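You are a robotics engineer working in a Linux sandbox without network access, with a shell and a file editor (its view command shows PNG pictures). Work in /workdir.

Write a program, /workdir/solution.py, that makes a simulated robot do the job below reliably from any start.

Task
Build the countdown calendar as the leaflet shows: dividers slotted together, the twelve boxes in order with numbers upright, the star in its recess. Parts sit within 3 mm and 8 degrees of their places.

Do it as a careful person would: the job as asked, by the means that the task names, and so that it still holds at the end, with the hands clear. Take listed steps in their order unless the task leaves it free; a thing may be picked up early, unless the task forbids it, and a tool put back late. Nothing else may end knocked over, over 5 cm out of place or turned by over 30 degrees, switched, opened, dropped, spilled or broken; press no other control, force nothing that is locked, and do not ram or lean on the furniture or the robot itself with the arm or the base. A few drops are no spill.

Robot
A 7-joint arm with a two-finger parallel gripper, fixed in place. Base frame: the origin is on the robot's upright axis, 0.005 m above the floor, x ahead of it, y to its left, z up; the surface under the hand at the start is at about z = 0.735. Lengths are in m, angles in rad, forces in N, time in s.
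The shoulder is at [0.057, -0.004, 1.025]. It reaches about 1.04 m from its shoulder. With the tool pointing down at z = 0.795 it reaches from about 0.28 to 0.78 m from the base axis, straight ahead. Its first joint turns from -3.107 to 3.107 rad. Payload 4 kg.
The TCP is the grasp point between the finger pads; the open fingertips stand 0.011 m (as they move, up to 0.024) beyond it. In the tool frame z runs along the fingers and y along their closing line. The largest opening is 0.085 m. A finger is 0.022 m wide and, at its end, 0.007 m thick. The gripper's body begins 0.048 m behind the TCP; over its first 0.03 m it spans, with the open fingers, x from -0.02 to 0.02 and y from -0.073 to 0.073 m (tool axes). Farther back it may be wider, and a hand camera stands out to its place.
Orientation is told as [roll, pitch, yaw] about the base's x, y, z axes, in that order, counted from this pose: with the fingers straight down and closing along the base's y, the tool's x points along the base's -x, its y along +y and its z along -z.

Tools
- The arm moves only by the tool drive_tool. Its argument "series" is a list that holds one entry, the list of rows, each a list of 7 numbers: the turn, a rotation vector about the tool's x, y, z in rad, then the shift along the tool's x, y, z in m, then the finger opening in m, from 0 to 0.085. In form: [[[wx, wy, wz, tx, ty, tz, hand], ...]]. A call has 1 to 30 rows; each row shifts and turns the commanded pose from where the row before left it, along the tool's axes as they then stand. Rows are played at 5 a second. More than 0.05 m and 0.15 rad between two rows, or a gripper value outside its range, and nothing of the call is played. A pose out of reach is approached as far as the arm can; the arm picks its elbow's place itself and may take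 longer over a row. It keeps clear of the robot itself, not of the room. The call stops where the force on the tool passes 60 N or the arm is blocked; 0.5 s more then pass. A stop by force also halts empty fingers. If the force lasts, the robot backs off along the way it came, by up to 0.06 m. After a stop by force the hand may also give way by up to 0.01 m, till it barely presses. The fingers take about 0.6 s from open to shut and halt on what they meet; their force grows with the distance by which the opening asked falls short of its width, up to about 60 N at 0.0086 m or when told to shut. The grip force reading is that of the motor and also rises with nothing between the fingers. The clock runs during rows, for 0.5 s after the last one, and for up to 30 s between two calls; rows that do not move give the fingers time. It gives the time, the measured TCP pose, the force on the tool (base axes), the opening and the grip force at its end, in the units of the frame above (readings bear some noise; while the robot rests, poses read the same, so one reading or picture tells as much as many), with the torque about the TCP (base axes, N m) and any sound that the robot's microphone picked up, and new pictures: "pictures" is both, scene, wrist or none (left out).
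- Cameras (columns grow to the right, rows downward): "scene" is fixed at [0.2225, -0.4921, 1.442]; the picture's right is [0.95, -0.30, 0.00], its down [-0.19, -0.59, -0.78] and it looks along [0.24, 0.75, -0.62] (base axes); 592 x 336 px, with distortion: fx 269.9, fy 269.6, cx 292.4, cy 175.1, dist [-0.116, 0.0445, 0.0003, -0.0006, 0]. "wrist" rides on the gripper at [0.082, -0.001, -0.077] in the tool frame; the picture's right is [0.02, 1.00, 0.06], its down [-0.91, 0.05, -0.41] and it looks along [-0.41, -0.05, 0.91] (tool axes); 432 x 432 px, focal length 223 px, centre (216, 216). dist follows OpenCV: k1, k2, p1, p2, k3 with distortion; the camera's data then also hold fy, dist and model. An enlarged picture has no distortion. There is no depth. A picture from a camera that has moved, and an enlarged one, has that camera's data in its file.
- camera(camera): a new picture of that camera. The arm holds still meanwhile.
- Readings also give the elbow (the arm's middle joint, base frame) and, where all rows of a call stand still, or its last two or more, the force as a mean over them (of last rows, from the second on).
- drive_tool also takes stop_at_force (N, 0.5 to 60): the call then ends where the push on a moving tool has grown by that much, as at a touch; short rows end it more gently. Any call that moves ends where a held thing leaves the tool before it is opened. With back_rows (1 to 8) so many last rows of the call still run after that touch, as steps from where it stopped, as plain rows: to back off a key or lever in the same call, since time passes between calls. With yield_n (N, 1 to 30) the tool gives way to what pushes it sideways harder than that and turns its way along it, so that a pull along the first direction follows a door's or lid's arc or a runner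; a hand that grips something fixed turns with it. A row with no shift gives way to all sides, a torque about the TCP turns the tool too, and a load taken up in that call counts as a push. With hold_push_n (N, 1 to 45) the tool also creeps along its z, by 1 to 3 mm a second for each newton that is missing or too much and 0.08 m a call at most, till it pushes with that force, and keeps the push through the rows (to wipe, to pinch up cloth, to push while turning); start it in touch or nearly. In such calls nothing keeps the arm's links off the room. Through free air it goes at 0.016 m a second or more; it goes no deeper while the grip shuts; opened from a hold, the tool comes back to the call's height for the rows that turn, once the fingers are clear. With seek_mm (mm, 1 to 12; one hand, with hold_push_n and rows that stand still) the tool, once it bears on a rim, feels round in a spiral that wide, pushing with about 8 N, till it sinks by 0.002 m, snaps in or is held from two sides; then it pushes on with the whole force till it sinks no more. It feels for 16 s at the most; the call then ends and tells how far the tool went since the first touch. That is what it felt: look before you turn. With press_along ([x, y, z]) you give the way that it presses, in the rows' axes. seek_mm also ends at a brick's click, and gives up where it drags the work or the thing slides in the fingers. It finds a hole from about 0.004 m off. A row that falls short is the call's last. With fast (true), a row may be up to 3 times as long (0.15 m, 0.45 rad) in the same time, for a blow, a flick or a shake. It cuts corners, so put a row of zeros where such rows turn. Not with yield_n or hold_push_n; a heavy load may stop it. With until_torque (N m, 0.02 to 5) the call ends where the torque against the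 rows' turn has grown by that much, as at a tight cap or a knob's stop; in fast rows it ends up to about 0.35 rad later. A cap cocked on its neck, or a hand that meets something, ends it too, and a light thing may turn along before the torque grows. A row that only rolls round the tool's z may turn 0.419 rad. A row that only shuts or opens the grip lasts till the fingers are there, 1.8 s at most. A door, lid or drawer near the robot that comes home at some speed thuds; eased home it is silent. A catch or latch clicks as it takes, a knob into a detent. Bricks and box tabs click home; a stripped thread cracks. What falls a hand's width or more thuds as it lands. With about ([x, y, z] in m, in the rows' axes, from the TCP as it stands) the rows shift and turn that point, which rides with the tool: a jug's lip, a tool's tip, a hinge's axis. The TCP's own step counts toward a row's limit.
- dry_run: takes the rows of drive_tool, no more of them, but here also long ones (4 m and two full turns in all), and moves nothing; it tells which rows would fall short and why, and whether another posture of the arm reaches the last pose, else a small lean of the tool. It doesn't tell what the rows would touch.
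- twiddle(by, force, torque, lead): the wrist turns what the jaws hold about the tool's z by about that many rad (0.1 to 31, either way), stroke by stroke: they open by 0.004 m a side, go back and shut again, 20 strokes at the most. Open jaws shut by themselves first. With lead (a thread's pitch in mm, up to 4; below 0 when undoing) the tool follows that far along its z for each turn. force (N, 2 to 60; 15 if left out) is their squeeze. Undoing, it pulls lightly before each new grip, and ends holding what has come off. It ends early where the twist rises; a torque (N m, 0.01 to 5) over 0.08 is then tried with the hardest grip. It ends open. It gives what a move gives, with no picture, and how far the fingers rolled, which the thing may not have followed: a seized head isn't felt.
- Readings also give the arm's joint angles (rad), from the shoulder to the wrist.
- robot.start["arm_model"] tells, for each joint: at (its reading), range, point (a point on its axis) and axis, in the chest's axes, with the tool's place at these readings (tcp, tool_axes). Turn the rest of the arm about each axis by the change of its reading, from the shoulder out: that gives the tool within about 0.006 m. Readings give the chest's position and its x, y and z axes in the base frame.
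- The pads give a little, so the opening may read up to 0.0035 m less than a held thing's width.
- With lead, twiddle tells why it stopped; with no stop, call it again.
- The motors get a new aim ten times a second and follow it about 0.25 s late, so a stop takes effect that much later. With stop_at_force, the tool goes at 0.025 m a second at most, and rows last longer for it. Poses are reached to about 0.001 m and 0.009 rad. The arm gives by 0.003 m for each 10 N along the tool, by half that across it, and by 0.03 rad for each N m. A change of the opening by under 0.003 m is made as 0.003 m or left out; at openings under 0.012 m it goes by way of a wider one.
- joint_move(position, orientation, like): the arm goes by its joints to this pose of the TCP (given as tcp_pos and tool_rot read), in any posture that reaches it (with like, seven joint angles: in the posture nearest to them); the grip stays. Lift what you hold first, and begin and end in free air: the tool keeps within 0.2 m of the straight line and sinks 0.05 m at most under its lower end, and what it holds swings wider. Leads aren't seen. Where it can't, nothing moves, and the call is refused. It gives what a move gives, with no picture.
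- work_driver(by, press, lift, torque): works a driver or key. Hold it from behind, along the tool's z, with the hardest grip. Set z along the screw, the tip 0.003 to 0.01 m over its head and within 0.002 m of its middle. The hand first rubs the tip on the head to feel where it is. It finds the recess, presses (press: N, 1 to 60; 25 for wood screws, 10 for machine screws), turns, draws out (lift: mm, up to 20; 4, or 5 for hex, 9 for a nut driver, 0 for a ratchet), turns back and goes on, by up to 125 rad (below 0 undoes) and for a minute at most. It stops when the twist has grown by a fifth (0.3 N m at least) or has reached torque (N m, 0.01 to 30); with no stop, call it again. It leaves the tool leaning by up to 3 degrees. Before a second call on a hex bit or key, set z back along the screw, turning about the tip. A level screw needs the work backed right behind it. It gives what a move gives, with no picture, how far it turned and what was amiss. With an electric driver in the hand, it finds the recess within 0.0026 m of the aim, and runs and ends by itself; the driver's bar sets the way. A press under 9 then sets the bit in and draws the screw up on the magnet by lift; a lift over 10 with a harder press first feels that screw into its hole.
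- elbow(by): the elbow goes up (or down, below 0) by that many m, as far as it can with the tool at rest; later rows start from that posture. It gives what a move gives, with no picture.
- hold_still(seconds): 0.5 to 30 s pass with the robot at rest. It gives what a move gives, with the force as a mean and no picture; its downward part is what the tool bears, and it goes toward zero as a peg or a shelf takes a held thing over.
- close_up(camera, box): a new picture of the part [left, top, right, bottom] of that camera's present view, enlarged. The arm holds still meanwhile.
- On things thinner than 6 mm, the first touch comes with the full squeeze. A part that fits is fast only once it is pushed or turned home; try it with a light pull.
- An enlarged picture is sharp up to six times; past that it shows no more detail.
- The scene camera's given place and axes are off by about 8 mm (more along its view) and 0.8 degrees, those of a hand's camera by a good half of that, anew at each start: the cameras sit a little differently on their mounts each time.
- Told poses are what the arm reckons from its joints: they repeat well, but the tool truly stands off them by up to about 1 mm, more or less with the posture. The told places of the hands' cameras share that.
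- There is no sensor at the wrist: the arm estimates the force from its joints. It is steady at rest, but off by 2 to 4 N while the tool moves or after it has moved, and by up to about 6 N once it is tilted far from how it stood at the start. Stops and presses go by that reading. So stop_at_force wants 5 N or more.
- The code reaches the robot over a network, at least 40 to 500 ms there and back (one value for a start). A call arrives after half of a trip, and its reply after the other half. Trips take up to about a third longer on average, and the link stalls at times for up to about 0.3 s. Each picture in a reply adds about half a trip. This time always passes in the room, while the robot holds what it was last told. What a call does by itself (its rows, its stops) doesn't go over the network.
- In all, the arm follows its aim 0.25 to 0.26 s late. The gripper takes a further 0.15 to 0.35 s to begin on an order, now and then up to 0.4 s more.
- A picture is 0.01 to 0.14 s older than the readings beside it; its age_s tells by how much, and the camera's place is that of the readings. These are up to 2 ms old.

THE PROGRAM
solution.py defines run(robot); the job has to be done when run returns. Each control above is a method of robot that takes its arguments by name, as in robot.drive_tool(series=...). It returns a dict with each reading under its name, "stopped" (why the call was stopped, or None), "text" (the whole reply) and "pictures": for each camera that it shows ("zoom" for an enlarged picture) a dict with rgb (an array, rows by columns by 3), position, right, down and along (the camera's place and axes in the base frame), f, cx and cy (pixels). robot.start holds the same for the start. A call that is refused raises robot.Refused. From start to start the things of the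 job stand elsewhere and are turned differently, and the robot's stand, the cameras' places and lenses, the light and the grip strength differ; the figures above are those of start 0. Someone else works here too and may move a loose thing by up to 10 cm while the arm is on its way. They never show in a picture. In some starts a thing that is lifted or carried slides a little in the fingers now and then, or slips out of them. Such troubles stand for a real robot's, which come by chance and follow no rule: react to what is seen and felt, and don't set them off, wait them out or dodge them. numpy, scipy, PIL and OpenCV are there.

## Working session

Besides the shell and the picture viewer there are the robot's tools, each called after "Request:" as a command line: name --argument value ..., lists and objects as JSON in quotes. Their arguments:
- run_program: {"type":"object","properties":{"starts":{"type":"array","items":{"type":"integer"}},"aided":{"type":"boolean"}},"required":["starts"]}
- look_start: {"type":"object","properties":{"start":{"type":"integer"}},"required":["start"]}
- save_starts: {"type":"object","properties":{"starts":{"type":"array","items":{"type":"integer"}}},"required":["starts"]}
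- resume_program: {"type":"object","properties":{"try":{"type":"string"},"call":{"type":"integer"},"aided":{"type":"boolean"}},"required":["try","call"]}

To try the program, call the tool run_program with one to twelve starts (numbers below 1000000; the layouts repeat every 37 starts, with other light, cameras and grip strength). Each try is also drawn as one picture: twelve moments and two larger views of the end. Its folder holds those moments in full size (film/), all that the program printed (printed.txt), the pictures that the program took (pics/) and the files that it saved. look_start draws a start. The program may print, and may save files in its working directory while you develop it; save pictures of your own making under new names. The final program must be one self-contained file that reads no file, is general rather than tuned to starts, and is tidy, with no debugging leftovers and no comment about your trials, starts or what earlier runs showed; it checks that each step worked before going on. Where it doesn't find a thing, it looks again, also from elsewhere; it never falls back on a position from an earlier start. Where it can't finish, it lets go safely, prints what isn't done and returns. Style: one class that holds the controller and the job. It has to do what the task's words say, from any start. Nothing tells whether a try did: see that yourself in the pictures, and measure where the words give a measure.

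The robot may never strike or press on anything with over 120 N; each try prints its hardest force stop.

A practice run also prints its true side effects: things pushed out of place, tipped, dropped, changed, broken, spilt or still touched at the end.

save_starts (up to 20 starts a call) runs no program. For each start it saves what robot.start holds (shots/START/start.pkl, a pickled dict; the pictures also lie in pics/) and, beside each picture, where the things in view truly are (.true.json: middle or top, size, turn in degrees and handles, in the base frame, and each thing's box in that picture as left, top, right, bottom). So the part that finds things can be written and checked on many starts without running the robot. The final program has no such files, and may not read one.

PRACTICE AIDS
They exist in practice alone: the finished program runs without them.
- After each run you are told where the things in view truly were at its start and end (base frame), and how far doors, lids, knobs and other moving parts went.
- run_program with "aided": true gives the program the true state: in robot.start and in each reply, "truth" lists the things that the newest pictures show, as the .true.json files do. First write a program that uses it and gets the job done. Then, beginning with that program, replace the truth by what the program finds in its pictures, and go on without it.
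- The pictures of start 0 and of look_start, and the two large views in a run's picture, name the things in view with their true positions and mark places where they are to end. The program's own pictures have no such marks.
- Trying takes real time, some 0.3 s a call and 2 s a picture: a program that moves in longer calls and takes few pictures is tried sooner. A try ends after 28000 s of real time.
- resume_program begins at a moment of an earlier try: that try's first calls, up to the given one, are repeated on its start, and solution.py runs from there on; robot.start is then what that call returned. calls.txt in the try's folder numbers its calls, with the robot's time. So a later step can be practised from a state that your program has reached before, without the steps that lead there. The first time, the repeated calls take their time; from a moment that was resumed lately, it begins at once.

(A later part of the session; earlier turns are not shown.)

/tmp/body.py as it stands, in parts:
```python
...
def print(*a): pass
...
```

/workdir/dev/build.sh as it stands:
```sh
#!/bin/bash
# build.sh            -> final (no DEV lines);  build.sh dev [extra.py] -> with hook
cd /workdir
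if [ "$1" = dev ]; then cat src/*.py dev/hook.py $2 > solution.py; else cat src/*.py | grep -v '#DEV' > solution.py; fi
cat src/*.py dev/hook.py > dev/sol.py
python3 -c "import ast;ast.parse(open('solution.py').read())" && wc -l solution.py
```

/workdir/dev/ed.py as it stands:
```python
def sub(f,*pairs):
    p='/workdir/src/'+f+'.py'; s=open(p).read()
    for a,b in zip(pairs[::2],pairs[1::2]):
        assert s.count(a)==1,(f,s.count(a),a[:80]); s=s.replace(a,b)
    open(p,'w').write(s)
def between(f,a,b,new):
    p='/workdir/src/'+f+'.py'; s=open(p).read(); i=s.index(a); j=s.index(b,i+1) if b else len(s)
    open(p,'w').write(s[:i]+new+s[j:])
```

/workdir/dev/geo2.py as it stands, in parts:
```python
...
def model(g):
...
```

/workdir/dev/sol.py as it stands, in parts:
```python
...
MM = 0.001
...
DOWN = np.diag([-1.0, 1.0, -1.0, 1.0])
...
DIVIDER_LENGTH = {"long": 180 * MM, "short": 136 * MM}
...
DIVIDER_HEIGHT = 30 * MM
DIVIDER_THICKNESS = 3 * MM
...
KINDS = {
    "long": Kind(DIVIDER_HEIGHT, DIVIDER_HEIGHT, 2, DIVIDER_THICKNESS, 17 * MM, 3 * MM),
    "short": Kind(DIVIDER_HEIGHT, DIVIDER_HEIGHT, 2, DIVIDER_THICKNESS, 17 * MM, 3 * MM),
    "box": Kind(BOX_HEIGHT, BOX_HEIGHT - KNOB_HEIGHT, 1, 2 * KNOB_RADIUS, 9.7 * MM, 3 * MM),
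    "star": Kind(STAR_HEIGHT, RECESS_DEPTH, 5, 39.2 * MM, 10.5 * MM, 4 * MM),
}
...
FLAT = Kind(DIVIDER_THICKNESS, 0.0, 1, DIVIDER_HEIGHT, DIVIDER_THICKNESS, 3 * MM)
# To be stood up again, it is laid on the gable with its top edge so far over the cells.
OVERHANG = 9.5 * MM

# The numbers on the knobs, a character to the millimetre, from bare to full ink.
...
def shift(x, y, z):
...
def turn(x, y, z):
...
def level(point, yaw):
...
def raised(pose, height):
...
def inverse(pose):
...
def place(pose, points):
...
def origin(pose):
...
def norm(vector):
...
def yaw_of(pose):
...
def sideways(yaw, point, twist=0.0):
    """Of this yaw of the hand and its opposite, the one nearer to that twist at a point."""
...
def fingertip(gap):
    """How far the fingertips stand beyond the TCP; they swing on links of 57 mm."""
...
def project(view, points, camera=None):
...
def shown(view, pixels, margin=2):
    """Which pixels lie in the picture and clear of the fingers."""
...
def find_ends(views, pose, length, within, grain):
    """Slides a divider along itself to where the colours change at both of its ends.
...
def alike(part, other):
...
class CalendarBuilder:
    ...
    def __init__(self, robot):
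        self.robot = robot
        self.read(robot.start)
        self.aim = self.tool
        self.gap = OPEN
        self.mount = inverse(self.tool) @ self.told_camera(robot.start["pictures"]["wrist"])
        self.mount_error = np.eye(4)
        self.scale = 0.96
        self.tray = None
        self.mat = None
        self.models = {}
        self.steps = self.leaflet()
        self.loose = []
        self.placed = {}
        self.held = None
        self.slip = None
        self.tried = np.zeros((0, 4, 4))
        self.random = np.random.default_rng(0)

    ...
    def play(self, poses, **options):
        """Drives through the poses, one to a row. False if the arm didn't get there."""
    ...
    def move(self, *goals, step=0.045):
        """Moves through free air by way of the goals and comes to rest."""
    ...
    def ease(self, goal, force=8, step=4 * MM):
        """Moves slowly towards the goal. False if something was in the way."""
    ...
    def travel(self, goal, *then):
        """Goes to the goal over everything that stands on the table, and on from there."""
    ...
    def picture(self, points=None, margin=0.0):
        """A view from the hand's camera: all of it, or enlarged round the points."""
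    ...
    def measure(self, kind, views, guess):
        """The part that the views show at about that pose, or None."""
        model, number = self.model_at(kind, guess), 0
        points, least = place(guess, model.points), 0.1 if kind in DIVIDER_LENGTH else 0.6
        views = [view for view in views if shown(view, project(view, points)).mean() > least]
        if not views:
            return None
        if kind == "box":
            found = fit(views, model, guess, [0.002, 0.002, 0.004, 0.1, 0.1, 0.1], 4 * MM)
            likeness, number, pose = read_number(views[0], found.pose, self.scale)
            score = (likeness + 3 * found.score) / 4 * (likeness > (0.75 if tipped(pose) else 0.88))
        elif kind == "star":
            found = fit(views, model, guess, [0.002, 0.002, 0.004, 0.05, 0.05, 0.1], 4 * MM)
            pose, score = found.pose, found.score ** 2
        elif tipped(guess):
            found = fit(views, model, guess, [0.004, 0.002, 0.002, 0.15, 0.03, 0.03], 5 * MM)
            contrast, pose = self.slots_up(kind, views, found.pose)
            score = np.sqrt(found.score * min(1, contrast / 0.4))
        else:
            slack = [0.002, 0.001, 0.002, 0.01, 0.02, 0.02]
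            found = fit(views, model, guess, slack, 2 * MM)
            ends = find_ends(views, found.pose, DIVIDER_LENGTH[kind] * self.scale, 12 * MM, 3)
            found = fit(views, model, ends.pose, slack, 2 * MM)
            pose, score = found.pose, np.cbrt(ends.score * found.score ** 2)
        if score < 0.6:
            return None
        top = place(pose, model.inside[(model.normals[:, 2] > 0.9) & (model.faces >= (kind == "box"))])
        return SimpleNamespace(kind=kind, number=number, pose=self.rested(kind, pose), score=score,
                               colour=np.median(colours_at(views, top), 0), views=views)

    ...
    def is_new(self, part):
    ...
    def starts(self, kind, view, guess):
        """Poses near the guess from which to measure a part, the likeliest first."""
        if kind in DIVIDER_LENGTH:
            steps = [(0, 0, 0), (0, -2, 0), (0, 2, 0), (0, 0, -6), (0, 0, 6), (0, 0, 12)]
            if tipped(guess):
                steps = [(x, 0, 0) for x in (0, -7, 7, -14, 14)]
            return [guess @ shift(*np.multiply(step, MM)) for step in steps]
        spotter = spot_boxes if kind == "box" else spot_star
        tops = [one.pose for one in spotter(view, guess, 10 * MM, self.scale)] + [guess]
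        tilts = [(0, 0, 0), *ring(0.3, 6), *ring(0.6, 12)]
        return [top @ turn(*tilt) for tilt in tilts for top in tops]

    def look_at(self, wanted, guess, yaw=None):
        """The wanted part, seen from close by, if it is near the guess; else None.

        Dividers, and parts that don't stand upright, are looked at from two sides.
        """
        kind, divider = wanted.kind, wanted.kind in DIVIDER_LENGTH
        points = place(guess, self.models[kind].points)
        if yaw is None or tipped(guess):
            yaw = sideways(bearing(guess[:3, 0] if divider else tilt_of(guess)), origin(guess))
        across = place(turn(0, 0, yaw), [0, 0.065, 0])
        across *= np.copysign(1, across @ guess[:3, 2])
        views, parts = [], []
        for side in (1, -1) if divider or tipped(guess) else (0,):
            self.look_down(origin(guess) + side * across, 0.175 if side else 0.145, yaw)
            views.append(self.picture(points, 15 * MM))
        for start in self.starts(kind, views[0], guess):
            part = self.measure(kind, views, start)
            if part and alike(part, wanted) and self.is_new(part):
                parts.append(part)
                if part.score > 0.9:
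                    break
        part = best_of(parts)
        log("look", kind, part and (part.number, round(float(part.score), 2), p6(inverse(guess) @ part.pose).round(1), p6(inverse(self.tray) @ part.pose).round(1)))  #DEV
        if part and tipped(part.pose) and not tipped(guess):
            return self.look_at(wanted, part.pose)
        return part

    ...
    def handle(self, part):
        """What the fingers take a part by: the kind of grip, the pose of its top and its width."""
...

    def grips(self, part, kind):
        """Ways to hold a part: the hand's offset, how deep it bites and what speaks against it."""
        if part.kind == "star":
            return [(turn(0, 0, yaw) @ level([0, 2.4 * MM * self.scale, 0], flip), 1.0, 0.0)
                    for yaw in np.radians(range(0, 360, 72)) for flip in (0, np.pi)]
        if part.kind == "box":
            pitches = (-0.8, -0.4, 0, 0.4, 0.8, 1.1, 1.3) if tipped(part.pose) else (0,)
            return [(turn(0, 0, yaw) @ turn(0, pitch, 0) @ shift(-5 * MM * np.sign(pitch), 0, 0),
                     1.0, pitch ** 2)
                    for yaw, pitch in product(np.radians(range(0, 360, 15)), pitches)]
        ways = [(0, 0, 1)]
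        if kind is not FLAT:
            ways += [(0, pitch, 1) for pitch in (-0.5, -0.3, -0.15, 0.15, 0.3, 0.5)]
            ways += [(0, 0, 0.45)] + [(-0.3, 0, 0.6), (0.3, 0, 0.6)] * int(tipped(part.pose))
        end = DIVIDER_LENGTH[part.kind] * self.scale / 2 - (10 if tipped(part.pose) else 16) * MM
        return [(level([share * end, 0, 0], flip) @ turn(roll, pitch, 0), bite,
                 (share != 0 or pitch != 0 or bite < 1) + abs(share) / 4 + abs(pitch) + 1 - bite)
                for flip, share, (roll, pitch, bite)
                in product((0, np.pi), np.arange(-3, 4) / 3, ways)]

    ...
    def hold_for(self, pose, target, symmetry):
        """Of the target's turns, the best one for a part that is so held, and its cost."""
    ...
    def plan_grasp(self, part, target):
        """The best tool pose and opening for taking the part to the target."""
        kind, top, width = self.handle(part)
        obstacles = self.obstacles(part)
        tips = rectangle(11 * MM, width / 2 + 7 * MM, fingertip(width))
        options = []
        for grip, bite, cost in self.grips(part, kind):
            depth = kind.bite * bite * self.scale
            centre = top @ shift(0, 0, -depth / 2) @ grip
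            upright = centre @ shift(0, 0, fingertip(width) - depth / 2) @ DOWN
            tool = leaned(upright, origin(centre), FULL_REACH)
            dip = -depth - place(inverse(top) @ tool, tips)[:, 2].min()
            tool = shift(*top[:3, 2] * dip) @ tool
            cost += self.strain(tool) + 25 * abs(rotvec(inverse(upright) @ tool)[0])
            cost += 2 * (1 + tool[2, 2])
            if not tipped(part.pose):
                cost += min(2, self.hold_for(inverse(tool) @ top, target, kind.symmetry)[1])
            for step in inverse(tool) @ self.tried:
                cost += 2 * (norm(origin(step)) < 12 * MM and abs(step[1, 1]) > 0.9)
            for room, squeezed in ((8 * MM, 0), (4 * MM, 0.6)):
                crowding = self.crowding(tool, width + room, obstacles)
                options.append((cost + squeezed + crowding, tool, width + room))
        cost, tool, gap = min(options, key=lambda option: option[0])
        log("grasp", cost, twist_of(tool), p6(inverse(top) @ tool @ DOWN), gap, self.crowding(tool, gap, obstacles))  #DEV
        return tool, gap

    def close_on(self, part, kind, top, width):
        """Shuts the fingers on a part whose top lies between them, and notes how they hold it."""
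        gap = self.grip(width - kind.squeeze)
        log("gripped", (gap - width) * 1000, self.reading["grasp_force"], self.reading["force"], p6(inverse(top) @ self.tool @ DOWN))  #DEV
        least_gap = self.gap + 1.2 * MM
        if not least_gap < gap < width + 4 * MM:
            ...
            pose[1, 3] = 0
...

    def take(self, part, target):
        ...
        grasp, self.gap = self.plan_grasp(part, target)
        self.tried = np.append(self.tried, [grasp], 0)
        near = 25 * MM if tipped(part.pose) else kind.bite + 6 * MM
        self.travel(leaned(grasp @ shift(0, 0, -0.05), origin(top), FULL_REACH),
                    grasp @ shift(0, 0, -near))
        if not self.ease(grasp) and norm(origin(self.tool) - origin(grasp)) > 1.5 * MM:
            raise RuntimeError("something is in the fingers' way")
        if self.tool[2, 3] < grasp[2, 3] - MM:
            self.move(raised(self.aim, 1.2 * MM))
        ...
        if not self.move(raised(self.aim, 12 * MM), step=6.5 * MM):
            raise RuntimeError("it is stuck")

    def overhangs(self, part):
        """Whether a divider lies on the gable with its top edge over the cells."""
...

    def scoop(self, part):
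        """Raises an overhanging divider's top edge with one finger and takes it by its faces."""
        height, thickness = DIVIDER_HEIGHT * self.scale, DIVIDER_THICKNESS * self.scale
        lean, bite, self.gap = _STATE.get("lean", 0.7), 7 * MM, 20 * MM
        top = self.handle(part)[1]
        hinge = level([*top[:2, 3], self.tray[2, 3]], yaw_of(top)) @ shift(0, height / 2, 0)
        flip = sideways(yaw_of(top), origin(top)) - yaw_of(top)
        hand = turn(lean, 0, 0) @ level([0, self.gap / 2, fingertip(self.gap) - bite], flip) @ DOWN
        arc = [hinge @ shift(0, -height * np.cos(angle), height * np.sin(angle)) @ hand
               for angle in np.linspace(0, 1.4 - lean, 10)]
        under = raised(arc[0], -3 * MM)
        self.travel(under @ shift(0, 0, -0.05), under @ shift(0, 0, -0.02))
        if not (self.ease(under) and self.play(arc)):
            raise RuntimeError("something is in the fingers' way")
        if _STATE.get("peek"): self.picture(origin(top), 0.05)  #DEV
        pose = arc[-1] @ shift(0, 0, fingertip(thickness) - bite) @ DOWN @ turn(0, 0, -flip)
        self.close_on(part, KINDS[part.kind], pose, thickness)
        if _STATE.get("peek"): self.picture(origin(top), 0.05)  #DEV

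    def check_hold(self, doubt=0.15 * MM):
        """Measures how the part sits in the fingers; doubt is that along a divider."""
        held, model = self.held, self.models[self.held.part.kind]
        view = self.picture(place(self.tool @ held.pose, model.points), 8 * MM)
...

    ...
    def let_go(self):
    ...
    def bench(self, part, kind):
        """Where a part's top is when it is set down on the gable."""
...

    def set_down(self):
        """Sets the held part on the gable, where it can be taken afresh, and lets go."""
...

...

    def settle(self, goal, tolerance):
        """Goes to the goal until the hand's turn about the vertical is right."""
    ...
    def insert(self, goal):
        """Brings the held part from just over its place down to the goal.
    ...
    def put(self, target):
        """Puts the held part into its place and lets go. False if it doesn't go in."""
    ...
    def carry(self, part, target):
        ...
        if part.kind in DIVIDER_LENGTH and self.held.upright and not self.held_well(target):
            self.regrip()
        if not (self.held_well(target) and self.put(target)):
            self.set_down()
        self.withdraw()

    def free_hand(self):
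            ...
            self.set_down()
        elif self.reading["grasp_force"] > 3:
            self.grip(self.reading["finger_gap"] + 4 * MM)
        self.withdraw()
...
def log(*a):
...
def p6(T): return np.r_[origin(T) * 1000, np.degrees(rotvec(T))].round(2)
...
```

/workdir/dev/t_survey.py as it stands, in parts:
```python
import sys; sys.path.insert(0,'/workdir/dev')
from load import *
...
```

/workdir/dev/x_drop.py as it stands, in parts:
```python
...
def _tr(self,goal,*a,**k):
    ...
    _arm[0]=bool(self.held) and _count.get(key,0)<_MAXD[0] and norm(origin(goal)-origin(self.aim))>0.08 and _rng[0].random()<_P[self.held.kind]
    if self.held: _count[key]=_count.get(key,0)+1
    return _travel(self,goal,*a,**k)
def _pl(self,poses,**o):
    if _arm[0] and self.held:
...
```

View /workdir/view/m.png

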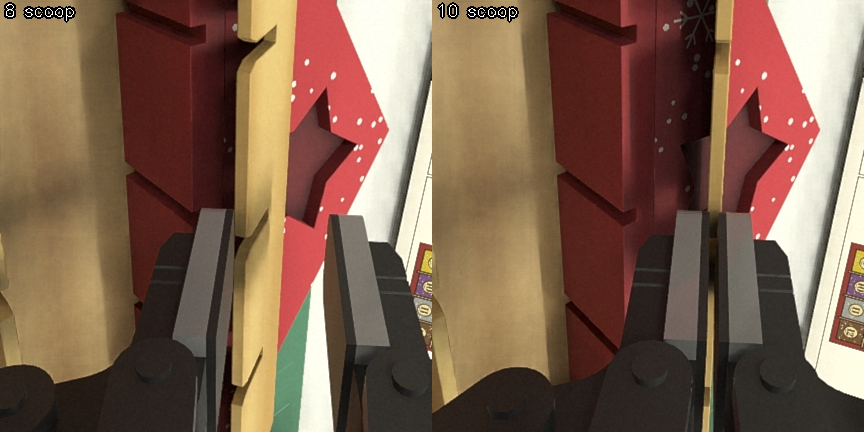

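```bash
cd /workdir && cp -r src /tmp/src_ctx4 && cat > /tmp/e.py <<'EOF'
import sys; sys.path.insert(0,'/workdir/dev')
from ed import *
sub('g_job',
'''    def grips(self, part, kind):
''','''    def grips(self, part, kind, top):
''',
'''        ways = [(0, 0, 1)]
        if kind is not FLAT:
''','''        ways = [(0, 0, 1)]
        _, run, rise = part.pose[:3, 2] @ top[:3, :3]
        slant = turn(np.clip(rise * run, -0.15, 0.15), 0, 0)
        if kind is not FLAT:
''',
'''[(level([share * end, 0, 0], flip) @ turn(roll, pitch, 0), bite,''','''[(slant @ level([share * end, 0, 0], flip) @ turn(roll, pitch, 0), bite,''',
'self.grips(part, kind):','self.grips(part, kind, top):',
'''            for step in inverse(tool) @ self.tried:
                cost += 2 * (''','''            for step in inverse(tool) @ self.misses:
                cost += 3 * (''',
'''        self.tried = np.append(self.tried, [grasp], 0)
''','''        self.misses = np.append(self.misses, [grasp], 0)
''',
'''            raise RuntimeError("it is stuck")
''','''            raise RuntimeError("it is stuck")
        self.misses = self.misses[:-1]
''',
'self.tried = np.zeros((0, 4, 4))','self.misses = np.zeros((0, 4, 4))',
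'''        elif self.reading["grasp_force"] > 3:
''','''        else:
''')
sub('e_control','self.tried = ','self.misses = ')
between('g_job','    def scoop(self, part):','    def check_hold','''    def scoop(self, part):
        """Raises an overhanging divider's top edge with one finger, pinches it and stands it up."""
        height, thickness = DIVIDER_HEIGHT * self.scale, DIVIDER_THICKNESS * self.scale
        bite, self.gap = 6.5 * MM, 20 * MM
        top = self.handle(part)[1]
        hinge = level([*top[:2, 3], self.tray[2, 3]], yaw_of(top)) @ shift(0, height / 2, 0)
        flip = sideways(yaw_of(top), origin(top)) - yaw_of(top)
        pad = level([0, self.gap / 2, fingertip(self.gap) - bite], flip) @ DOWN
        arc = [hinge @ shift(0, -height * np.cos(angle), height * np.sin(angle))
               @ turn(SCOOP_LEAN, 0, 0) @ pad for angle in np.linspace(0, 1.4 - SCOOP_LEAN, 10)]
        under = raised(arc[0], -2.5 * MM)
        self.travel(under @ shift(0, 0, -0.05), under @ shift(0, 0, -0.02))
        self.reach(under)
        self.play(arc)
        if _STATE.get("peek"): self.picture(origin(top), 0.05)  #DEV
        pose = arc[-1] @ shift(0, 0, fingertip(thickness) - bite) @ DOWN @ turn(0, 0, -flip)
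        self.close_on(part, KINDS[part.kind], pose, thickness)
        if _STATE.get("peek"): self.picture(origin(top), 0.05)  #DEV
        self.move(raised(hinge, height + 4 * MM) @ inverse(self.held.pose))
        self.regrip(raised(hinge, height))

''')
sub('g_job',
'''        if not self.ease(grasp) and norm(origin(self.tool) - origin(grasp)) > 1.5 * MM:
            raise RuntimeError("something is in the fingers' way")
''','''        self.reach(grasp)
''',
'''    def close_on(self, part''','''    def reach(self, grasp):
        if not self.ease(grasp) and norm(origin(self.tool) - origin(grasp)) > 1.5 * MM:
            raise RuntimeError("something is in the fingers' way")

    def close_on(self, part''')
between('g_job','    def set_down(self):','    def settle','''    def over_bench(self):
        """Carries the held part over the gable and gives the pose in which to set it down."""
        held, part = self.held, self.held.part
        target = self.bench(part, held.kind)
        symmetry = held.kind.symmetry if part.kind in DIVIDER_LENGTH else 24
        if symmetry == 2 and not held.upright:
            height = DIVIDER_HEIGHT * self.scale
            target = (target @ shift(0, 0.6 * height, MM - height) @ turn(SCOOP_LEAN, 0, 0)
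                      @ shift(0, 0, height))
        target = self.hold_for(held.pose, target, symmetry)[0]
        self.travel(raised(target, 18 * MM) @ inverse(held.pose))
        if part.kind not in DIVIDER_LENGTH:
            self.check_hold()
        return target

    def set_down(self, target):
        """Lowers the held part to the target, or until it touches, and lets go."""
        held, part = self.held, self.held.part
        self.ease(raised(target, -0.5 * MM) @ inverse(held.pose), 6, 1.5 * MM)
        log("set down", p6(inverse(target) @ self.tool @ held.pose), self.reading["force"], self.reading["joint angles"])  #DEV
        self.let_go()
        part.pose = target
        if held.kind is FLAT:
            edge = np.array([0, DIVIDER_HEIGHT, DIVIDER_THICKNESS]) * self.scale / 2
            part.pose = target @ shift(*-edge) @ turn(np.pi / 2, 0, 0)

    def regrip(self, target):
        """Stands the held divider at the target and slides the opened fingers to its middle."""
        held = self.held
        flip = np.pi * (held.pose[0, 0] > 0)
        self.set_down(target)
        depth = fingertip(held.width) - held.kind.bite * self.scale
        self.move(target @ level([0, 0, depth], flip) @ DOWN, step=6 * MM)
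        self.close_on(held.part, held.kind, target, held.width)
        self.check_hold(3 * MM)

''')
sub('g_job',
'''            self.regrip()
''','''            self.regrip(self.over_bench())
''',
'''self.put(target)):
            self.set_down()
''','''self.put(target)):
            self.set_down(self.over_bench())
''',
'''        if self.held:
            self.set_down()
''','''        if self.held:
            self.set_down(self.over_bench())
''')
sub('a_head','''# To be stood up again, it is laid on the gable with its top edge so far over the cells.
OVERHANG = 9.5 * MM
''','''# To be stood up again, it is laid on the gable with its top edge so far over the cells, and
# the hand leans by so much to get a finger under that edge.
OVERHANG = 9.5 * MM
SCOOP_LEAN = 0.87
''')
sub('f_find','''                steps = [(x, 0, 0) for x in (0, -7, 7, -14, 14)]
''','''                steps = [(x, 0, 0) for x in (0, -7, 7, -14, 14)] + [(0, 0, -6), (0, 0, 6)]
''')
EOF
python3 /tmp/e.py && dev/build.sh dev && cat dev/t_survey.py dev/load.py dev/x_drop.py dev/drops.py
```

```text
1623 solution.py
import sys; sys.path.insert(0,'/workdir/dev')
from load import *
from multiprocessing import Pool
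cv2.setNumThreads(1)
import re
def one(d):
    R,vs=load(d); b=builder(R); views=[v for v in vs if 'survey' in v.by][:15]
    P=b.spot_standing(views,b.planes("short",0,0,(0,-MAT_THICKNESS)),0.4)
    old=[(m[1],np.array(m[2].split(),float)) for m in (re.match(r'\[\d+\] loose (long|short) 0 [\d.]+ \[(.*)\]',l) for l in open(d+'/log.txt')) if m]
    return d[-11:]+' '+' '.join(f"{p.kind[0]}{p.score:.2f}/{min(norm(p6(inverse(b.tray)@p.pose)[:3]-o[:3])+99*(k!=p.kind) for k,o in old):.0f}" for p in P)
with Pool(2) as p:
    for s in p.imap(one,sys.argv[1:]): print(s)
import sys,glob,pickle,cv2,numpy as np,json,os
sys.path.insert(0,'/workdir/dev')
import sol
from sol import *
from mont import mont
def load(d):
    R=pickle.load(open(d+'/rec.pkl','rb'))
    files={}
    cache=d+'/sums.json'
    if os.path.exists(cache): files={int(k):v for k,v in json.load(open(cache)).items()}
    else:
        for f in sorted(glob.glob(d+'/pics/*.png')): files[int(cv2.imread(f).sum())]=f
        json.dump(files,open(cache,'w'))
    vs=[]
    for m in R['views']:
        v=V(**m); v.file=files.get(m['sum']); v._fp=v.__dict__.pop('fingers'); vs.append(v)
    return R,vs
class V(SimpleNamespace):
    def __getattr__(s,n):
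        if n=='rgb': s.rgb=cv2.imread(s.file)[...,::-1].astype(np.float32); return s.rgb
        if n=='fingers': s.fingers=cv2.imdecode(s._fp,0); return s.fingers
        raise AttributeError(n)
def bgr(rgb): return np.ascontiguousarray(np.clip(rgb,0,255).astype(np.uint8)[...,::-1])
def draw(v,pts,im=None,col=(255,255,0),z=2):
    if im is None: im=cv2.resize(bgr(v.rgb),None,fx=z,fy=z,interpolation=cv2.INTER_CUBIC)
    for p in project(v,np.atleast_2d(pts)): cv2.circle(im,tuple(np.int32(np.clip(p*z-0.5,-9e3,9e3)*16)),16,col,-1,cv2.LINE_AA,4)
    return im
COL='green white gold pink blue red teal cream yellow purple silver brown'.split()
def truth(k):
    T=[]
    for f in sorted(glob.glob(f'/workdir/shots/{k}/pics/*.true.json')):
        d=json.load(open(f)); L=d if isinstance(d,list) else d.get('things',d)
        for t in L:
            if not any(t['name']==u['name'] and t['centre']==u['centre'] for u in T): T.append(t)
    for t in T:
        if 'countdown box' in t['name']: t['n']=COL.index(t['name'].split()[0])+1
    return T
def builder(R):
    b=CalendarBuilder.__new__(CalendarBuilder); b.__dict__.update(R['state']); b.loose=[]; b.held=None; b.placed={}
    b.models={k:edge_model(k,b.scale) for k in ("tray","long","short","box","star")}
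    b.steps=b.leaflet(); b.random=np.random.default_rng(0); b.tried=np.zeros((0,4,4)); b.slip=None
    return b
def surveyed(d,fresh=False):
    f=d+'/survey.pkl'
    if fresh or not os.path.exists(f):
        R,vs=load(d); b=builder(R); it=iter([v for v in vs if 'survey' in v.by][:15])
        b.stand_over=lambda *a:None; b.picture=lambda *a:next(it); b.survey()
        pickle.dump([sol._bare(p) for p in b.loose],open(f,'wb'))
    return pickle.load(open(f,'rb'))

# ---- dev: open the fingers by chance while carrying
_rng=[None]; _P={"long":0.5,"short":0.5,"box":0.5,"star":0.9}; _MAXD=[1]
_travel=CalendarBuilder.travel; _play=CalendarBuilder.play; _arm=[False]; _count={}
def _tr(self,goal,*a,**k):
    if _rng[0] is None: _rng[0]=np.random.default_rng(int(self.robot.start["pictures"]["wrist"]["rgb"].sum()))
    key=self.held and (self.held.kind,_STATE.get("step"))
    _arm[0]=bool(self.held) and _count.get(key,0)<_MAXD[0] and norm(origin(goal)-origin(self.aim))>0.08 and _rng[0].random()<_P[self.held.kind]
    if self.held: _count[key]=_count.get(key,0)+1
    return _travel(self,goal,*a,**k)
def _pl(self,poses,**o):
    if _arm[0] and self.held:
        _arm[0]=False; r=_rng[0]; n=min(len(poses)-2,26)
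        k=int(r.integers(0,n)) if (self.held.kind in("box","star") or r.random()<0.5) else int(r.integers(0,2))
        log("DROP",self.held.kind,self.held.number,k,n); rows=[]
        for i,pose in enumerate(poses[:k+3]):
            step=inverse(self.aim)@pose; row=np.round([*rotvec(step),*origin(step),self.gap+(0.012 if i>=k else 0)],4)
            self.aim=self.aim@shift(*row[3:6])@turn(*row[:3]); rows.append(row.tolist())
        self.robot.drive_tool(series=[rows])
        return _play(self,[self.aim]*3)
    return _play(self,poses,**o)
CalendarBuilder.travel=_tr; CalendarBuilder.play=_pl
_do=CalendarBuilder.do_step
def _ds(self,step,*a):
    _STATE["step"]=_STATE.get("step",0)+1; return _do(self,step,*a)
CalendarBuilder.do_step=_ds
import sys,re; sys.path.insert(0,'/workdir/dev')
from load import *
def cases(dirs=None):
    out=[]
    for d in dirs or sorted(glob.glob('/workdir/runs/017_start*'))+['/workdir/runs/014_start'+k for k in ('40','56','58','41','48')]:
        R,vs=load(d); b=builder(R); step=None; n=0
        for l in open(d+'/log.txt'):
            m=re.match(r'\[(\d+)\] (=====|DROP) (\w+) (\d+)',l)
            if m: step=(m[3],int(m[4]))
            m=re.match(r'\[(\d+)\] TROUBLE (.*?) \[(.*)\]',l)
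            if m and ('slipped' in m[2] or ('014' in d and n==0)):
                n+=1; c=int(m[1]); p=np.array(m[3].split(),float)
                sv=[v for v in vs if c<v.call<c+12 and 'search' in v.by][:3]
                out.append(SimpleNamespace(d=d,b=b,R=R,vs=vs,call=c,kind=step[0],number=step[1],point=place(b.tray,p[:3]*MM),views=sv,name=f"{d[-2:]}:{c} {step[0]}{step[1] or ''}"))
    return out
def label(im,t):
    cv2.putText(im,t,(4,24),0,0.85,(0,0,0),4); cv2.putText(im,t,(4,24),0,0.85,(255,255,255),2); return im
if __name__=='__main__':
    C=cases(); print(len(C))
    mont([label(bgr(c.views[1].rgb),f"{i} "+c.name) for i,c in enumerate(C)],9,'/workdir/view/m.png',0.5)
```

```bash
cd /workdir && sed -i 's/b.tried=/b.misses=/' dev/load.py && cat > /tmp/e.py <<'EOF'
import sys; sys.path.insert(0,'/workdir/dev')
from ed import *
sub('f_find',
'''        points, least = place(guess, model.points), 0.1 if kind in DIVIDER_LENGTH else 0.6
        views = [view for view in views if shown(view, project(view, points)).mean() > least]
''','''        points, glimpses = place(guess, model.points), views
        views = [view for view in glimpses if shown(view, project(view, points)).mean() > 0.55]
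''',
'''find_ends(views, found.pose, DIVIDER_LENGTH[kind] * self.scale, 12''','''find_ends(glimpses, found.pose, DIVIDER_LENGTH[kind] * self.scale, 12''')
EOF
python3 /tmp/e.py && dev/build.sh dev && time python3 dev/t_survey.py runs/013* runs/014* runs/017*
```

```text
1623 solution.py
/013_start0 s0.94/1 s0.92/1 s0.88/1 l0.93/1 l0.90/1
013_start19 s0.88/2 l0.68/3 l0.80/4 s0.87/3 s0.87/1
013_start21 s0.89/0 s0.92/0 l0.90/0 l0.90/0 s0.92/0
013_start22 s0.78/1 s0.81/1 s0.88/1 l0.91/1 l0.87/1
013_start23 s0.77/2 s0.87/1 s0.93/2 l0.81/2 l0.88/2
013_start32 s0.93/0 s0.93/0 s0.86/0 l0.88/0 l0.88/0
014_start40 s0.95/1 s0.97/1 s0.91/1 l0.93/0 l0.91/0
014_start41 s0.87/0 s0.88/0 s0.94/0 l0.87/1 l0.87/1
014_start48 s0.81/0 s0.93/0 l0.86/1 s0.86/0 l0.93/1
014_start49 s0.94/0 s0.89/0 s0.92/0 l0.91/0 l0.88/2
014_start50 s0.86/1 s0.95/1 s0.96/1 l0.92/0 l0.95/0
014_start56 s0.87/1 s0.91/1 s0.88/1 l0.87/1 l0.90/0
014_start57 s0.94/1 s0.94/1 s0.94/1 l0.90/1 l0.86/1
014_start58 s0.89/1 s0.91/1 l0.92/1 l0.86/1 s0.94/1
014_start69 s0.93/0 s0.93/0 s0.87/1 l0.76/0 l0.91/0
017_start38 s0.76/0 s0.84/0 s0.81/0 l0.84/0 l0.90/0
017_start39 s0.84/0 s0.95/0 s0.95/0 l0.93/0 l0.73/0
017_start42 s0.95/1 s0.94/1 s0.86/1 l0.94/0 l0.95/0
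017_start43 s0.83/2 s0.90/0 s0.92/0 l0.67/1 l0.89/1
017_start44 s0.95/0 s0.83/0 s0.93/0 l0.87/0 l0.91/0
017_start45 s0.82/0 s0.85/0 s0.93/0 l0.91/0 l0.92/0
real	1m4.396s
user	1m56.772s
sys	0m1.516s
```

```bash
cd /workdir && cat > /tmp/e.py <<'EOF'
import sys; sys.path.insert(0,'/workdir/dev')
from ed import *
sub('f_find','        if score < 0.6:\n','        if score < 0.52:\n',
'            if part and alike(part, wanted) and self.is_new(part):','            if part and part.score > 0.6 and alike(part, wanted) and self.is_new(part):')
EOF
python3 /tmp/e.py && dev/build.sh dev && python3 -c "
for l in (32,12,19,21,4,23,11,20): print(l,[l+37*k for k in range(2,8)])"
```

```text
1623 solution.py
32 [106, 143, 180, 217, 254, 291]
12 [86, 123, 160, 197, 234, 271]
19 [93, 130, 167, 204, 241, 278]
21 [95, 132, 169, 206, 243, 280]
4 [78, 115, 152, 189, 226, 263]
23 [97, 134, 171, 208, 245, 282]
11 [85, 122, 159, 196, 233, 270]
20 [94, 131, 168, 205, 242, 279]
```

Request:
run_program --starts '[106,86,93,95,78,97]'

```text
start 106: the program ran to its end; ended at 149 s after 78 calls; force stops 0; side effects: none; picture: runs/021_start106/film.png
truly, at the start (base frame, m): long divider middle [0.202, 0.696, 0.752], turned 149.0 degrees; long divider middle [0.25, 0.746, 0.752], turned 143.0 degrees; short divider middle [0.564, 0.447, 0.752], turned 149.0 degrees; short divider middle [0.581, 0.473, 0.752], turned 149.0 degrees; short divider middle [0.613, 0.5, 0.752], turned 151.0 degrees; green countdown box middle [0.277, 0.436, 0.757], turned 108.0 degrees; white countdown box middle [0.099, 0.514, 0.757], turned -143.0 degrees; gold countdown box middle [0.23, 0.606, 0.757], turned -129.0 degrees; pink countdown box middle [0.018, 0.586, 0.757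], turned -154.0 degrees; blue countdown box middle [0.474, 0.292, 0.757], turned 7.0 degrees; red countdown box middle [0.197, 0.465, 0.757], turned -1.0 degrees; teal countdown box middle [0.528, 0.369, 0.757], turned 172.0 degrees; cream countdown box middle [0.144, 0.533, 0.757], turned -106.0 degrees; yellow countdown box middle [0.473, 0.371, 0.757], turned 180.0 degrees; purple countdown box middle [0.37, 0.367, 0.757], turned 106.0 degrees; silver countdown box middle [0.188, 0.66, 0.757], turned 73.0 degrees
truly, at the end (base frame, m): long divider middle [0.374, 0.548, 0.756], turned 148.0 degrees; long divider middle [0.234, 0.699, 0.746], turned 161.0 degrees; short divider middle [0.564, 0.447, 0.752], turned 149.0 degrees; short divider middle [0.581, 0.473, 0.752], turned 149.0 degrees; short divider middle [0.613, 0.5, 0.752], turned 151.0 degrees; green countdown box middle [0.277, 0.436, 0.757], turned 108.0 degrees; white countdown box middle [0.099, 0.514, 0.757], turned -143.0 degrees; gold countdown box middle [0.23, 0.606, 0.757], turned -129.0 degrees; pink countdown box middle [0.018, 0.586, 0.757], turned -154.0 degrees; blue countdown box middle [0.474, 0.292, 0.757], turned 7.0 degrees; red countdown box middle [0.197, 0.465, 0.757], turned -1.0 degrees; teal countdown box middle [0.528, 0.369, 0.757], turned 172.0 degrees; cream countdown box middle [0.144, 0.533, 0.757], turned -106.0 degrees; silver countdown box middle [0.188, 0.66, 0.757], turned 73.0 degrees; brown countdown box middle [0.647, 0.318, 0.757], turned 173.0 degrees; gold star middle [0.7, 0.397, 0.746], turned -159.0 degrees
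72 long divider: the arm doesn't get to where it should
Stopped: the arm doesn't get to where it should. Not done: long divider, short divider, short divider, short divider, box 1, box 2, box 3, box 4, box 5, box 6, box 7, box 8, box 9, box 10, box 11, box 12, star.

start 86: the program ran to its end; ended at 555 s after 291 calls; force stops 0; side effects: none; picture: runs/021_start86/film.png
truly, at the start (base frame, m): long divider middle [0.426, 0.616, 0.767], turned 132.0 degrees; long divider middle [0.446, 0.634, 0.767], turned 129.0 degrees; short divider middle [0.667, 0.255, 0.767], turned 129.0 degrees; short divider middle [0.7, 0.282, 0.767], turned 129.0 degrees; short divider middle [0.715, 0.31, 0.767], turned 133.0 degrees; green countdown box middle [0.632, 0.14, 0.773], turned 107.0 degrees; white countdown box middle [0.329, 0.608, 0.773], turned 71.0 degrees; gold countdown box middle [0.824, 0.196, 0.773], turned -92.0 degrees; pink countdown box middle [0.574, 0.172, 0.773], turned 132.0 degrees; blue countdown box middle [0.382, 0.352, 0.773], turned -154.0 degrees; red countdown box middle [0.598, 0.277, 0.773], turned -67.0 degrees; teal countdown box middle [0.24, 0.69, 0.767], turned 64.0 degrees; cream countdown box middle [0.272, 0.458, 0.773], turned -3.0 degrees; yellow countdown box middle [0.473, 0.257, 0.773], turned 78.0 degrees; purple countdown box middle [0.41, 0.523, 0.773], turned -89.0 degrees; silver countdown box middle [0.618, 0.212, 0.773], turned 107.0 degrees
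truly, at the end (base frame, m): long divider middle [0.524, 0.414, 0.771], turned 129.0 degrees; long divider middle [0.492, 0.388, 0.771], turned 129.0 degrees; short divider middle [0.482, 0.433, 0.771], turned -141.0 degrees; short divider middle [0.576, 0.456, 0.786], turned -53.0 degrees; short divider middle [0.716, 0.31, 0.761], turned 129.0 degrees; green countdown box middle [0.633, 0.14, 0.773], turned 108.0 degrees; white countdown box middle [0.329, 0.608, 0.773], turned 71.0 degrees; gold countdown box middle [0.825, 0.197, 0.773], turned -92.0 degrees; pink countdown box middle [0.575, 0.172, 0.773], turned 132.0 degrees; blue countdown box middle [0.383, 0.353, 0.773], turned -154.0 degrees; red countdown box middle [0.599, 0.278, 0.773], turned -67.0 degrees; teal countdown box middle [0.24, 0.69, 0.767], turned 64.0 degrees; cream countdown box middle [0.273, 0.458, 0.773], turned -3.0 degrees; yellow countdown box middle [0.474, 0.258, 0.773], turned 78.0 degrees; purple countdown box middle [0.411, 0.523, 0.773], turned -89.0 degrees; silver countdown box middle [0.619, 0.213, 0.773], turned 107.0 degrees
122 short divider: it slipped out of the fingers
136 short divider: something is in the fingers' way
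144 short divider: something is in the fingers' way
171 short divider: the fingers missed it
191 short divider: it slipped out of the fingers
207 short divider: it slipped out of the fingers
223 short divider: it slipped out of the fingers
240 short divider: it slipped out of the fingers
256 short divider: it slipped out of the fingers
272 short divider: it slipped out of the fingers
288 short divider: it slipped out of the fingers
Stopped: a part won't go into its place. Not done: short divider, short divider, box 1, box 2, box 3, box 4, box 5, box 6, box 7, box 8, box 9, box 10, box 11, box 12, star.

start 93: the program ran to its end; ended at 377 s after 217 calls; force stops 1, the hardest at 60 N; side effects: none; picture: runs/021_start93/film.png
truly, at the start (base frame, m): long divider middle [0.393, 0.604, 0.767], turned 131.0 degrees; long divider middle [0.454, 0.632, 0.767], turned 128.0 degrees; short divider middle [0.667, 0.268, 0.767], turned 130.0 degrees; short divider middle [0.686, 0.291, 0.767], turned 131.0 degrees; short divider middle [0.718, 0.318, 0.767], turned 131.0 degrees; green countdown box middle [0.568, 0.149, 0.772], turned 125.0 degrees; white countdown box middle [0.415, 0.307, 0.772], turned 5.0 degrees; gold countdown box middle [0.309, 0.594, 0.772], turned 98.0 degrees; pink countdown box middle [0.336, 0.39, 0.772], turned -136.0 degrees; blue countdown box middle [0.392, 0.497, 0.772], turned 17.0 degrees; red countdown box middle [0.603, 0.213, 0.772], turned 114.0 degrees; teal countdown box middle [0.174, 0.516, 0.77], turned -37.0 degrees; cream countdown box middle [0.816, 0.276, 0.767], turned 58.0 degrees; yellow countdown box middle [0.285, 0.532, 0.772], turned -123.0 degrees; purple countdown box middle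 [0.533, 0.243, 0.772], turned -55.0 degrees; silver countdown box middle [0.324, 0.457, 0.772], turned 103.0 degrees
truly, at the end (base frame, m): long divider middle [0.506, 0.413, 0.77], turned 130.0 degrees; long divider middle [0.475, 0.387, 0.77], turned 130.0 degrees; short divider middle [0.655, 0.286, 0.758], turned 130.0 degrees; short divider middle [0.682, 0.286, 0.767], turned 130.0 degrees; short divider middle [0.713, 0.314, 0.767], turned 130.0 degrees; green countdown box middle [0.562, 0.146, 0.772], turned 124.0 degrees; white countdown box middle [0.411, 0.305, 0.772], turned 4.0 degrees; gold countdown box middle [0.308, 0.594, 0.772], turned 97.0 degrees; pink countdown box middle [0.333, 0.389, 0.772], turned -136.0 degrees; blue countdown box middle [0.389, 0.496, 0.772], turned 16.0 degrees; red countdown box middle [0.599, 0.21, 0.772], turned 113.0 degrees; teal countdown box middle [0.174, 0.515, 0.77], turned -38.0 degrees; cream countdown box middle [0.816, 0.276, 0.767], turned 58.0 degrees; yellow countdown box middle [0.283, 0.532, 0.772], turned -124.0 degrees; purple countdown box middle [0.529, 0.24, 0.772], turned -55.0 degrees; silver countdown box middle [0.322, 0.456, 0.772], turned 103.0 degrees
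96 short divider: it slipped out of the fingers
111 short divider: the fingers missed it
120 short divider: the fingers missed it
128 short divider: something is in the fingers' way
136 short divider: something is in the fingers' way
145 short divider: the fingers missed it
164 short divider: the fingers missed it
182 short divider: something is in the fingers' way
190 short divider: something is in the fingers' way
198 short divider: something is in the fingers' way
206 short divider: something is in the fingers' way
214 short divider: something is in the fingers' way
Stopped: a part won't go into its place. Not done: short divider, short divider, short divider, box 1, box 2, box 3, box 4, box 5, box 6, box 7, box 8, box 9, box 10, box 11, box 12, star.

start 95: the program ran to its end; ended at 183 s after 94 calls; force stops 0; side effects: none; picture: runs/021_start95/film.png
truly, at the start (base frame, m): long divider middle [0.271, 0.703, 0.764], turned 145.0 degrees; long divider middle [0.302, 0.748, 0.764], turned 145.0 degrees; short divider middle [0.634, 0.423, 0.764], turned 145.0 degrees; short divider middle [0.673, 0.466, 0.764], turned 147.0 degrees; short divider middle [0.679, 0.486, 0.764], turned 145.0 degrees; green countdown box middle [0.474, 0.356, 0.77], turned 175.0 degrees; white countdown box middle [0.225, 0.612, 0.77], turned 88.0 degrees; gold countdown box middle [0.652, 0.331, 0.77], turned -117.0 degrees; pink countdown box middle [0.29, 0.561, 0.77], turned 144.0 degrees; blue countdown box middle [0.651, 0.209, 0.77], turned -6.0 degrees; red countdown box middle [0.405, 0.395, 0.77], turned 177.0 degrees; teal countdown box middle [0.087, 0.683, 0.77], turned -134.0 degrees; cream countdown box middle [0.27, 0.501,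 0.77], turned 176.0 degrees; yellow countdown box middle [0.182, 0.557, 0.77], turned 121.0 degrees; purple countdown box middle [0.057, 0.592, 0.77], turned 123.0 degrees; silver countdown box middle [0.546, 0.305, 0.77], turned -94.0 degrees
truly, at the end (base frame, m): long divider middle [0.443, 0.538, 0.768], turned 145.0 degrees; long divider middle [0.299, 0.73, 0.764], turned 152.0 degrees; short divider middle [0.673, 0.466, 0.764], turned 147.0 degrees; short divider middle [0.679, 0.486, 0.764], turned 145.0 degrees; green countdown box middle [0.474, 0.356, 0.77], turned 175.0 degrees; white countdown box middle [0.225, 0.612, 0.77], turned 88.0 degrees; pink countdown box middle [0.29, 0.561, 0.77], turned 144.0 degrees; blue countdown box middle [0.651, 0.209, 0.77], turned -6.0 degrees; red countdown box middle [0.405, 0.395, 0.77], turned 177.0 degrees; teal countdown box middle [0.087, 0.683, 0.77], turned -134.0 degrees; cream countdown box middle [0.27, 0.501, 0.77], turned 176.0 degrees; yellow countdown box middle [0.182, 0.557, 0.77], turned 121.0 degrees; purple countdown box middle [0.057, 0.592, 0.77], turned 123.0 degrees; brown countdown box middle [0.545, 0.404, 0.77], turned -152.0 degrees; gold star middle [0.691, 0.251, 0.758], turned -158.0 degrees; red calendar frame middle [0.448, 0.547, 0.766], turned -35.0 degrees
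88 long divider: the arm doesn't get to where it should
Stopped: the arm doesn't get to where it should. Not done: long divider, short divider, short divider, short divider, box 1, box 2, box 3, box 4, box 5, box 6, box 7, box 8, box 9, box 10, box 11, box 12, star.

start 78: the program ran to its end; ended at 591 s after 392 calls; force stops 0; side effects: none; picture: runs/021_start78/film.png
truly, at the start (base frame, m): long divider middle [0.288, 0.662, 0.754], turned 144.0 degrees; long divider middle [0.307, 0.709, 0.754], turned 141.0 degrees; short divider middle [0.614, 0.365, 0.754], turned -41.0 degrees; short divider middle [0.643, 0.398, 0.754], turned 139.0 degrees; short divider middle [0.671, 0.431, 0.754], turned 139.0 degrees; green countdown box middle [0.389, 0.35, 0.76], turned -94.0 degrees; white countdown box middle [0.16, 0.747, 0.759], turned 126.0 degrees; gold countdown box middle [0.177, 0.548, 0.76], turned -55.0 degrees; pink countdown box middle [0.532, 0.237, 0.76], turned 38.0 degrees; blue countdown box middle [0.484, 0.287, 0.76], turned -131.0 degrees; red countdown box middle [0.287, 0.593, 0.76], turned 142.0 degrees; teal countdown box middle [0.326, 0.399, 0.76], turned 118.0 degrees; cream countdown box middle [0.621, 0.154, 0.76], turned -28.0 degrees; yellow countdown box middle [0.146, 0.671, 0.76], turned 107.0 degrees; purple countdown box middle [0.219, 0.479, 0.76], turned -137.0 degrees; silver countdown box middle [0.526, 0.362, 0.76], turned 113.0 degrees
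truly, at the end (base frame, m): long divider middle [0.442, 0.5, 0.758], turned 139.0 degrees; long divider middle [0.414, 0.467, 0.758], turned 139.0 degrees; short divider middle [0.396, 0.511, 0.758], turned 49.0 degrees; short divider middle [0.46, 0.455, 0.758], turned -131.0 degrees; short divider middle [0.428, 0.483, 0.758], turned -131.0 degrees; green countdown box middle [0.408, 0.557, 0.763], turned -41.0 degrees; white countdown box middle [0.44, 0.53, 0.763], turned -40.0 degrees; gold countdown box middle [0.473, 0.502, 0.763], turned -41.0 degrees; pink countdown box middle [0.505, 0.474, 0.763], turned -41.0 degrees; blue countdown box middle [0.38, 0.525, 0.763], turned -41.0 degrees; red countdown box middle [0.412, 0.498, 0.763], turned -40.0 degrees; teal countdown box middle [0.444, 0.469, 0.763], turned -39.0 degrees; cream countdown box middle [0.476, 0.441, 0.763], turned -41.0 degrees; yellow countdown box middle [0.352, 0.492, 0.763], turned -41.0 degrees; purple countdown box middle [0.384, 0.465, 0.763], turned -41.0 degrees; silver countdown box middle [0.416, 0.437, 0.763], turned -41.0 degrees

start 97: the program ran to its end; ended at 565 s after 359 calls; force stops 0; side effects: none; picture: runs/021_start97/film.png
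truly, at the start (base frame, m): long divider middle [0.047, 0.644, 0.768], turned 148.0 degrees; long divider middle [0.075, 0.69, 0.768], turned 148.0 degrees; short divider middle [0.406, 0.406, 0.768], turned 144.0 degrees; short divider middle [0.435, 0.423, 0.768], turned 148.0 degrees; short divider middle [0.459, 0.46, 0.768], turned 148.0 degrees; green countdown box middle [0.158, 0.347, 0.774], turned -133.0 degrees; white countdown box middle [-0.114, 0.604, 0.774], turned -151.0 degrees; gold countdown box middle [-0.156, 0.553, 0.774], turned 38.0 degrees; pink countdown box middle [0.326, 0.302, 0.774], turned 58.0 degrees; blue countdown box middle [-0.036, 0.489, 0.774], turned 164.0 degrees; red countdown box middle [0.003, 0.552, 0.774], turned 65.0 degrees; teal countdown box middle [0.095, 0.41, 0.774], turned 102.0 degrees; cream countdown box middle [0.091, 0.552, 0.774], turned -49.0 degrees; yellow countdown box middle [0.212, 0.315, 0.774], turned -13.0 degrees; purple countdown box middle [0.421, 0.264, 0.774], turned 15.0 degrees; silver countdown box middle [0.048, 0.599, 0.774], turned -144.0 degrees
truly, at the end (base frame, m): long divider middle [0.22, 0.492, 0.772], turned 148.0 degrees; long divider middle [0.198, 0.456, 0.772], turned 148.0 degrees; short divider middle [0.173, 0.497, 0.772], turned -122.0 degrees; short divider middle [0.245, 0.452, 0.772], turned -122.0 degrees; short divider middle [0.209, 0.474, 0.772], turned -122.0 degrees; green countdown box middle [0.178, 0.545, 0.778], turned -32.0 degrees; white countdown box middle [0.214, 0.522, 0.778], turned -32.0 degrees; gold countdown box middle [0.25, 0.498, 0.778], turned -32.0 degrees; pink countdown box middle [0.286, 0.476, 0.778], turned -32.0 degrees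; blue countdown box middle [0.155, 0.508, 0.778], turned -32.0 degrees; red countdown box middle [0.191, 0.486, 0.778], turned -32.0 degrees; teal countdown box middle [0.227, 0.463, 0.778], turned -32.0 degrees; cream countdown box middle [0.264, 0.44, 0.778], turned -32.0 degrees; yellow countdown box middle [0.132, 0.472, 0.778], turned -32.0 degrees; purple countdown box middle [0.169, 0.448, 0.778], turned -32.0 degrees; silver countdown box middle [0.205, 0.426, 0.778], turned -32.0 degrees
```

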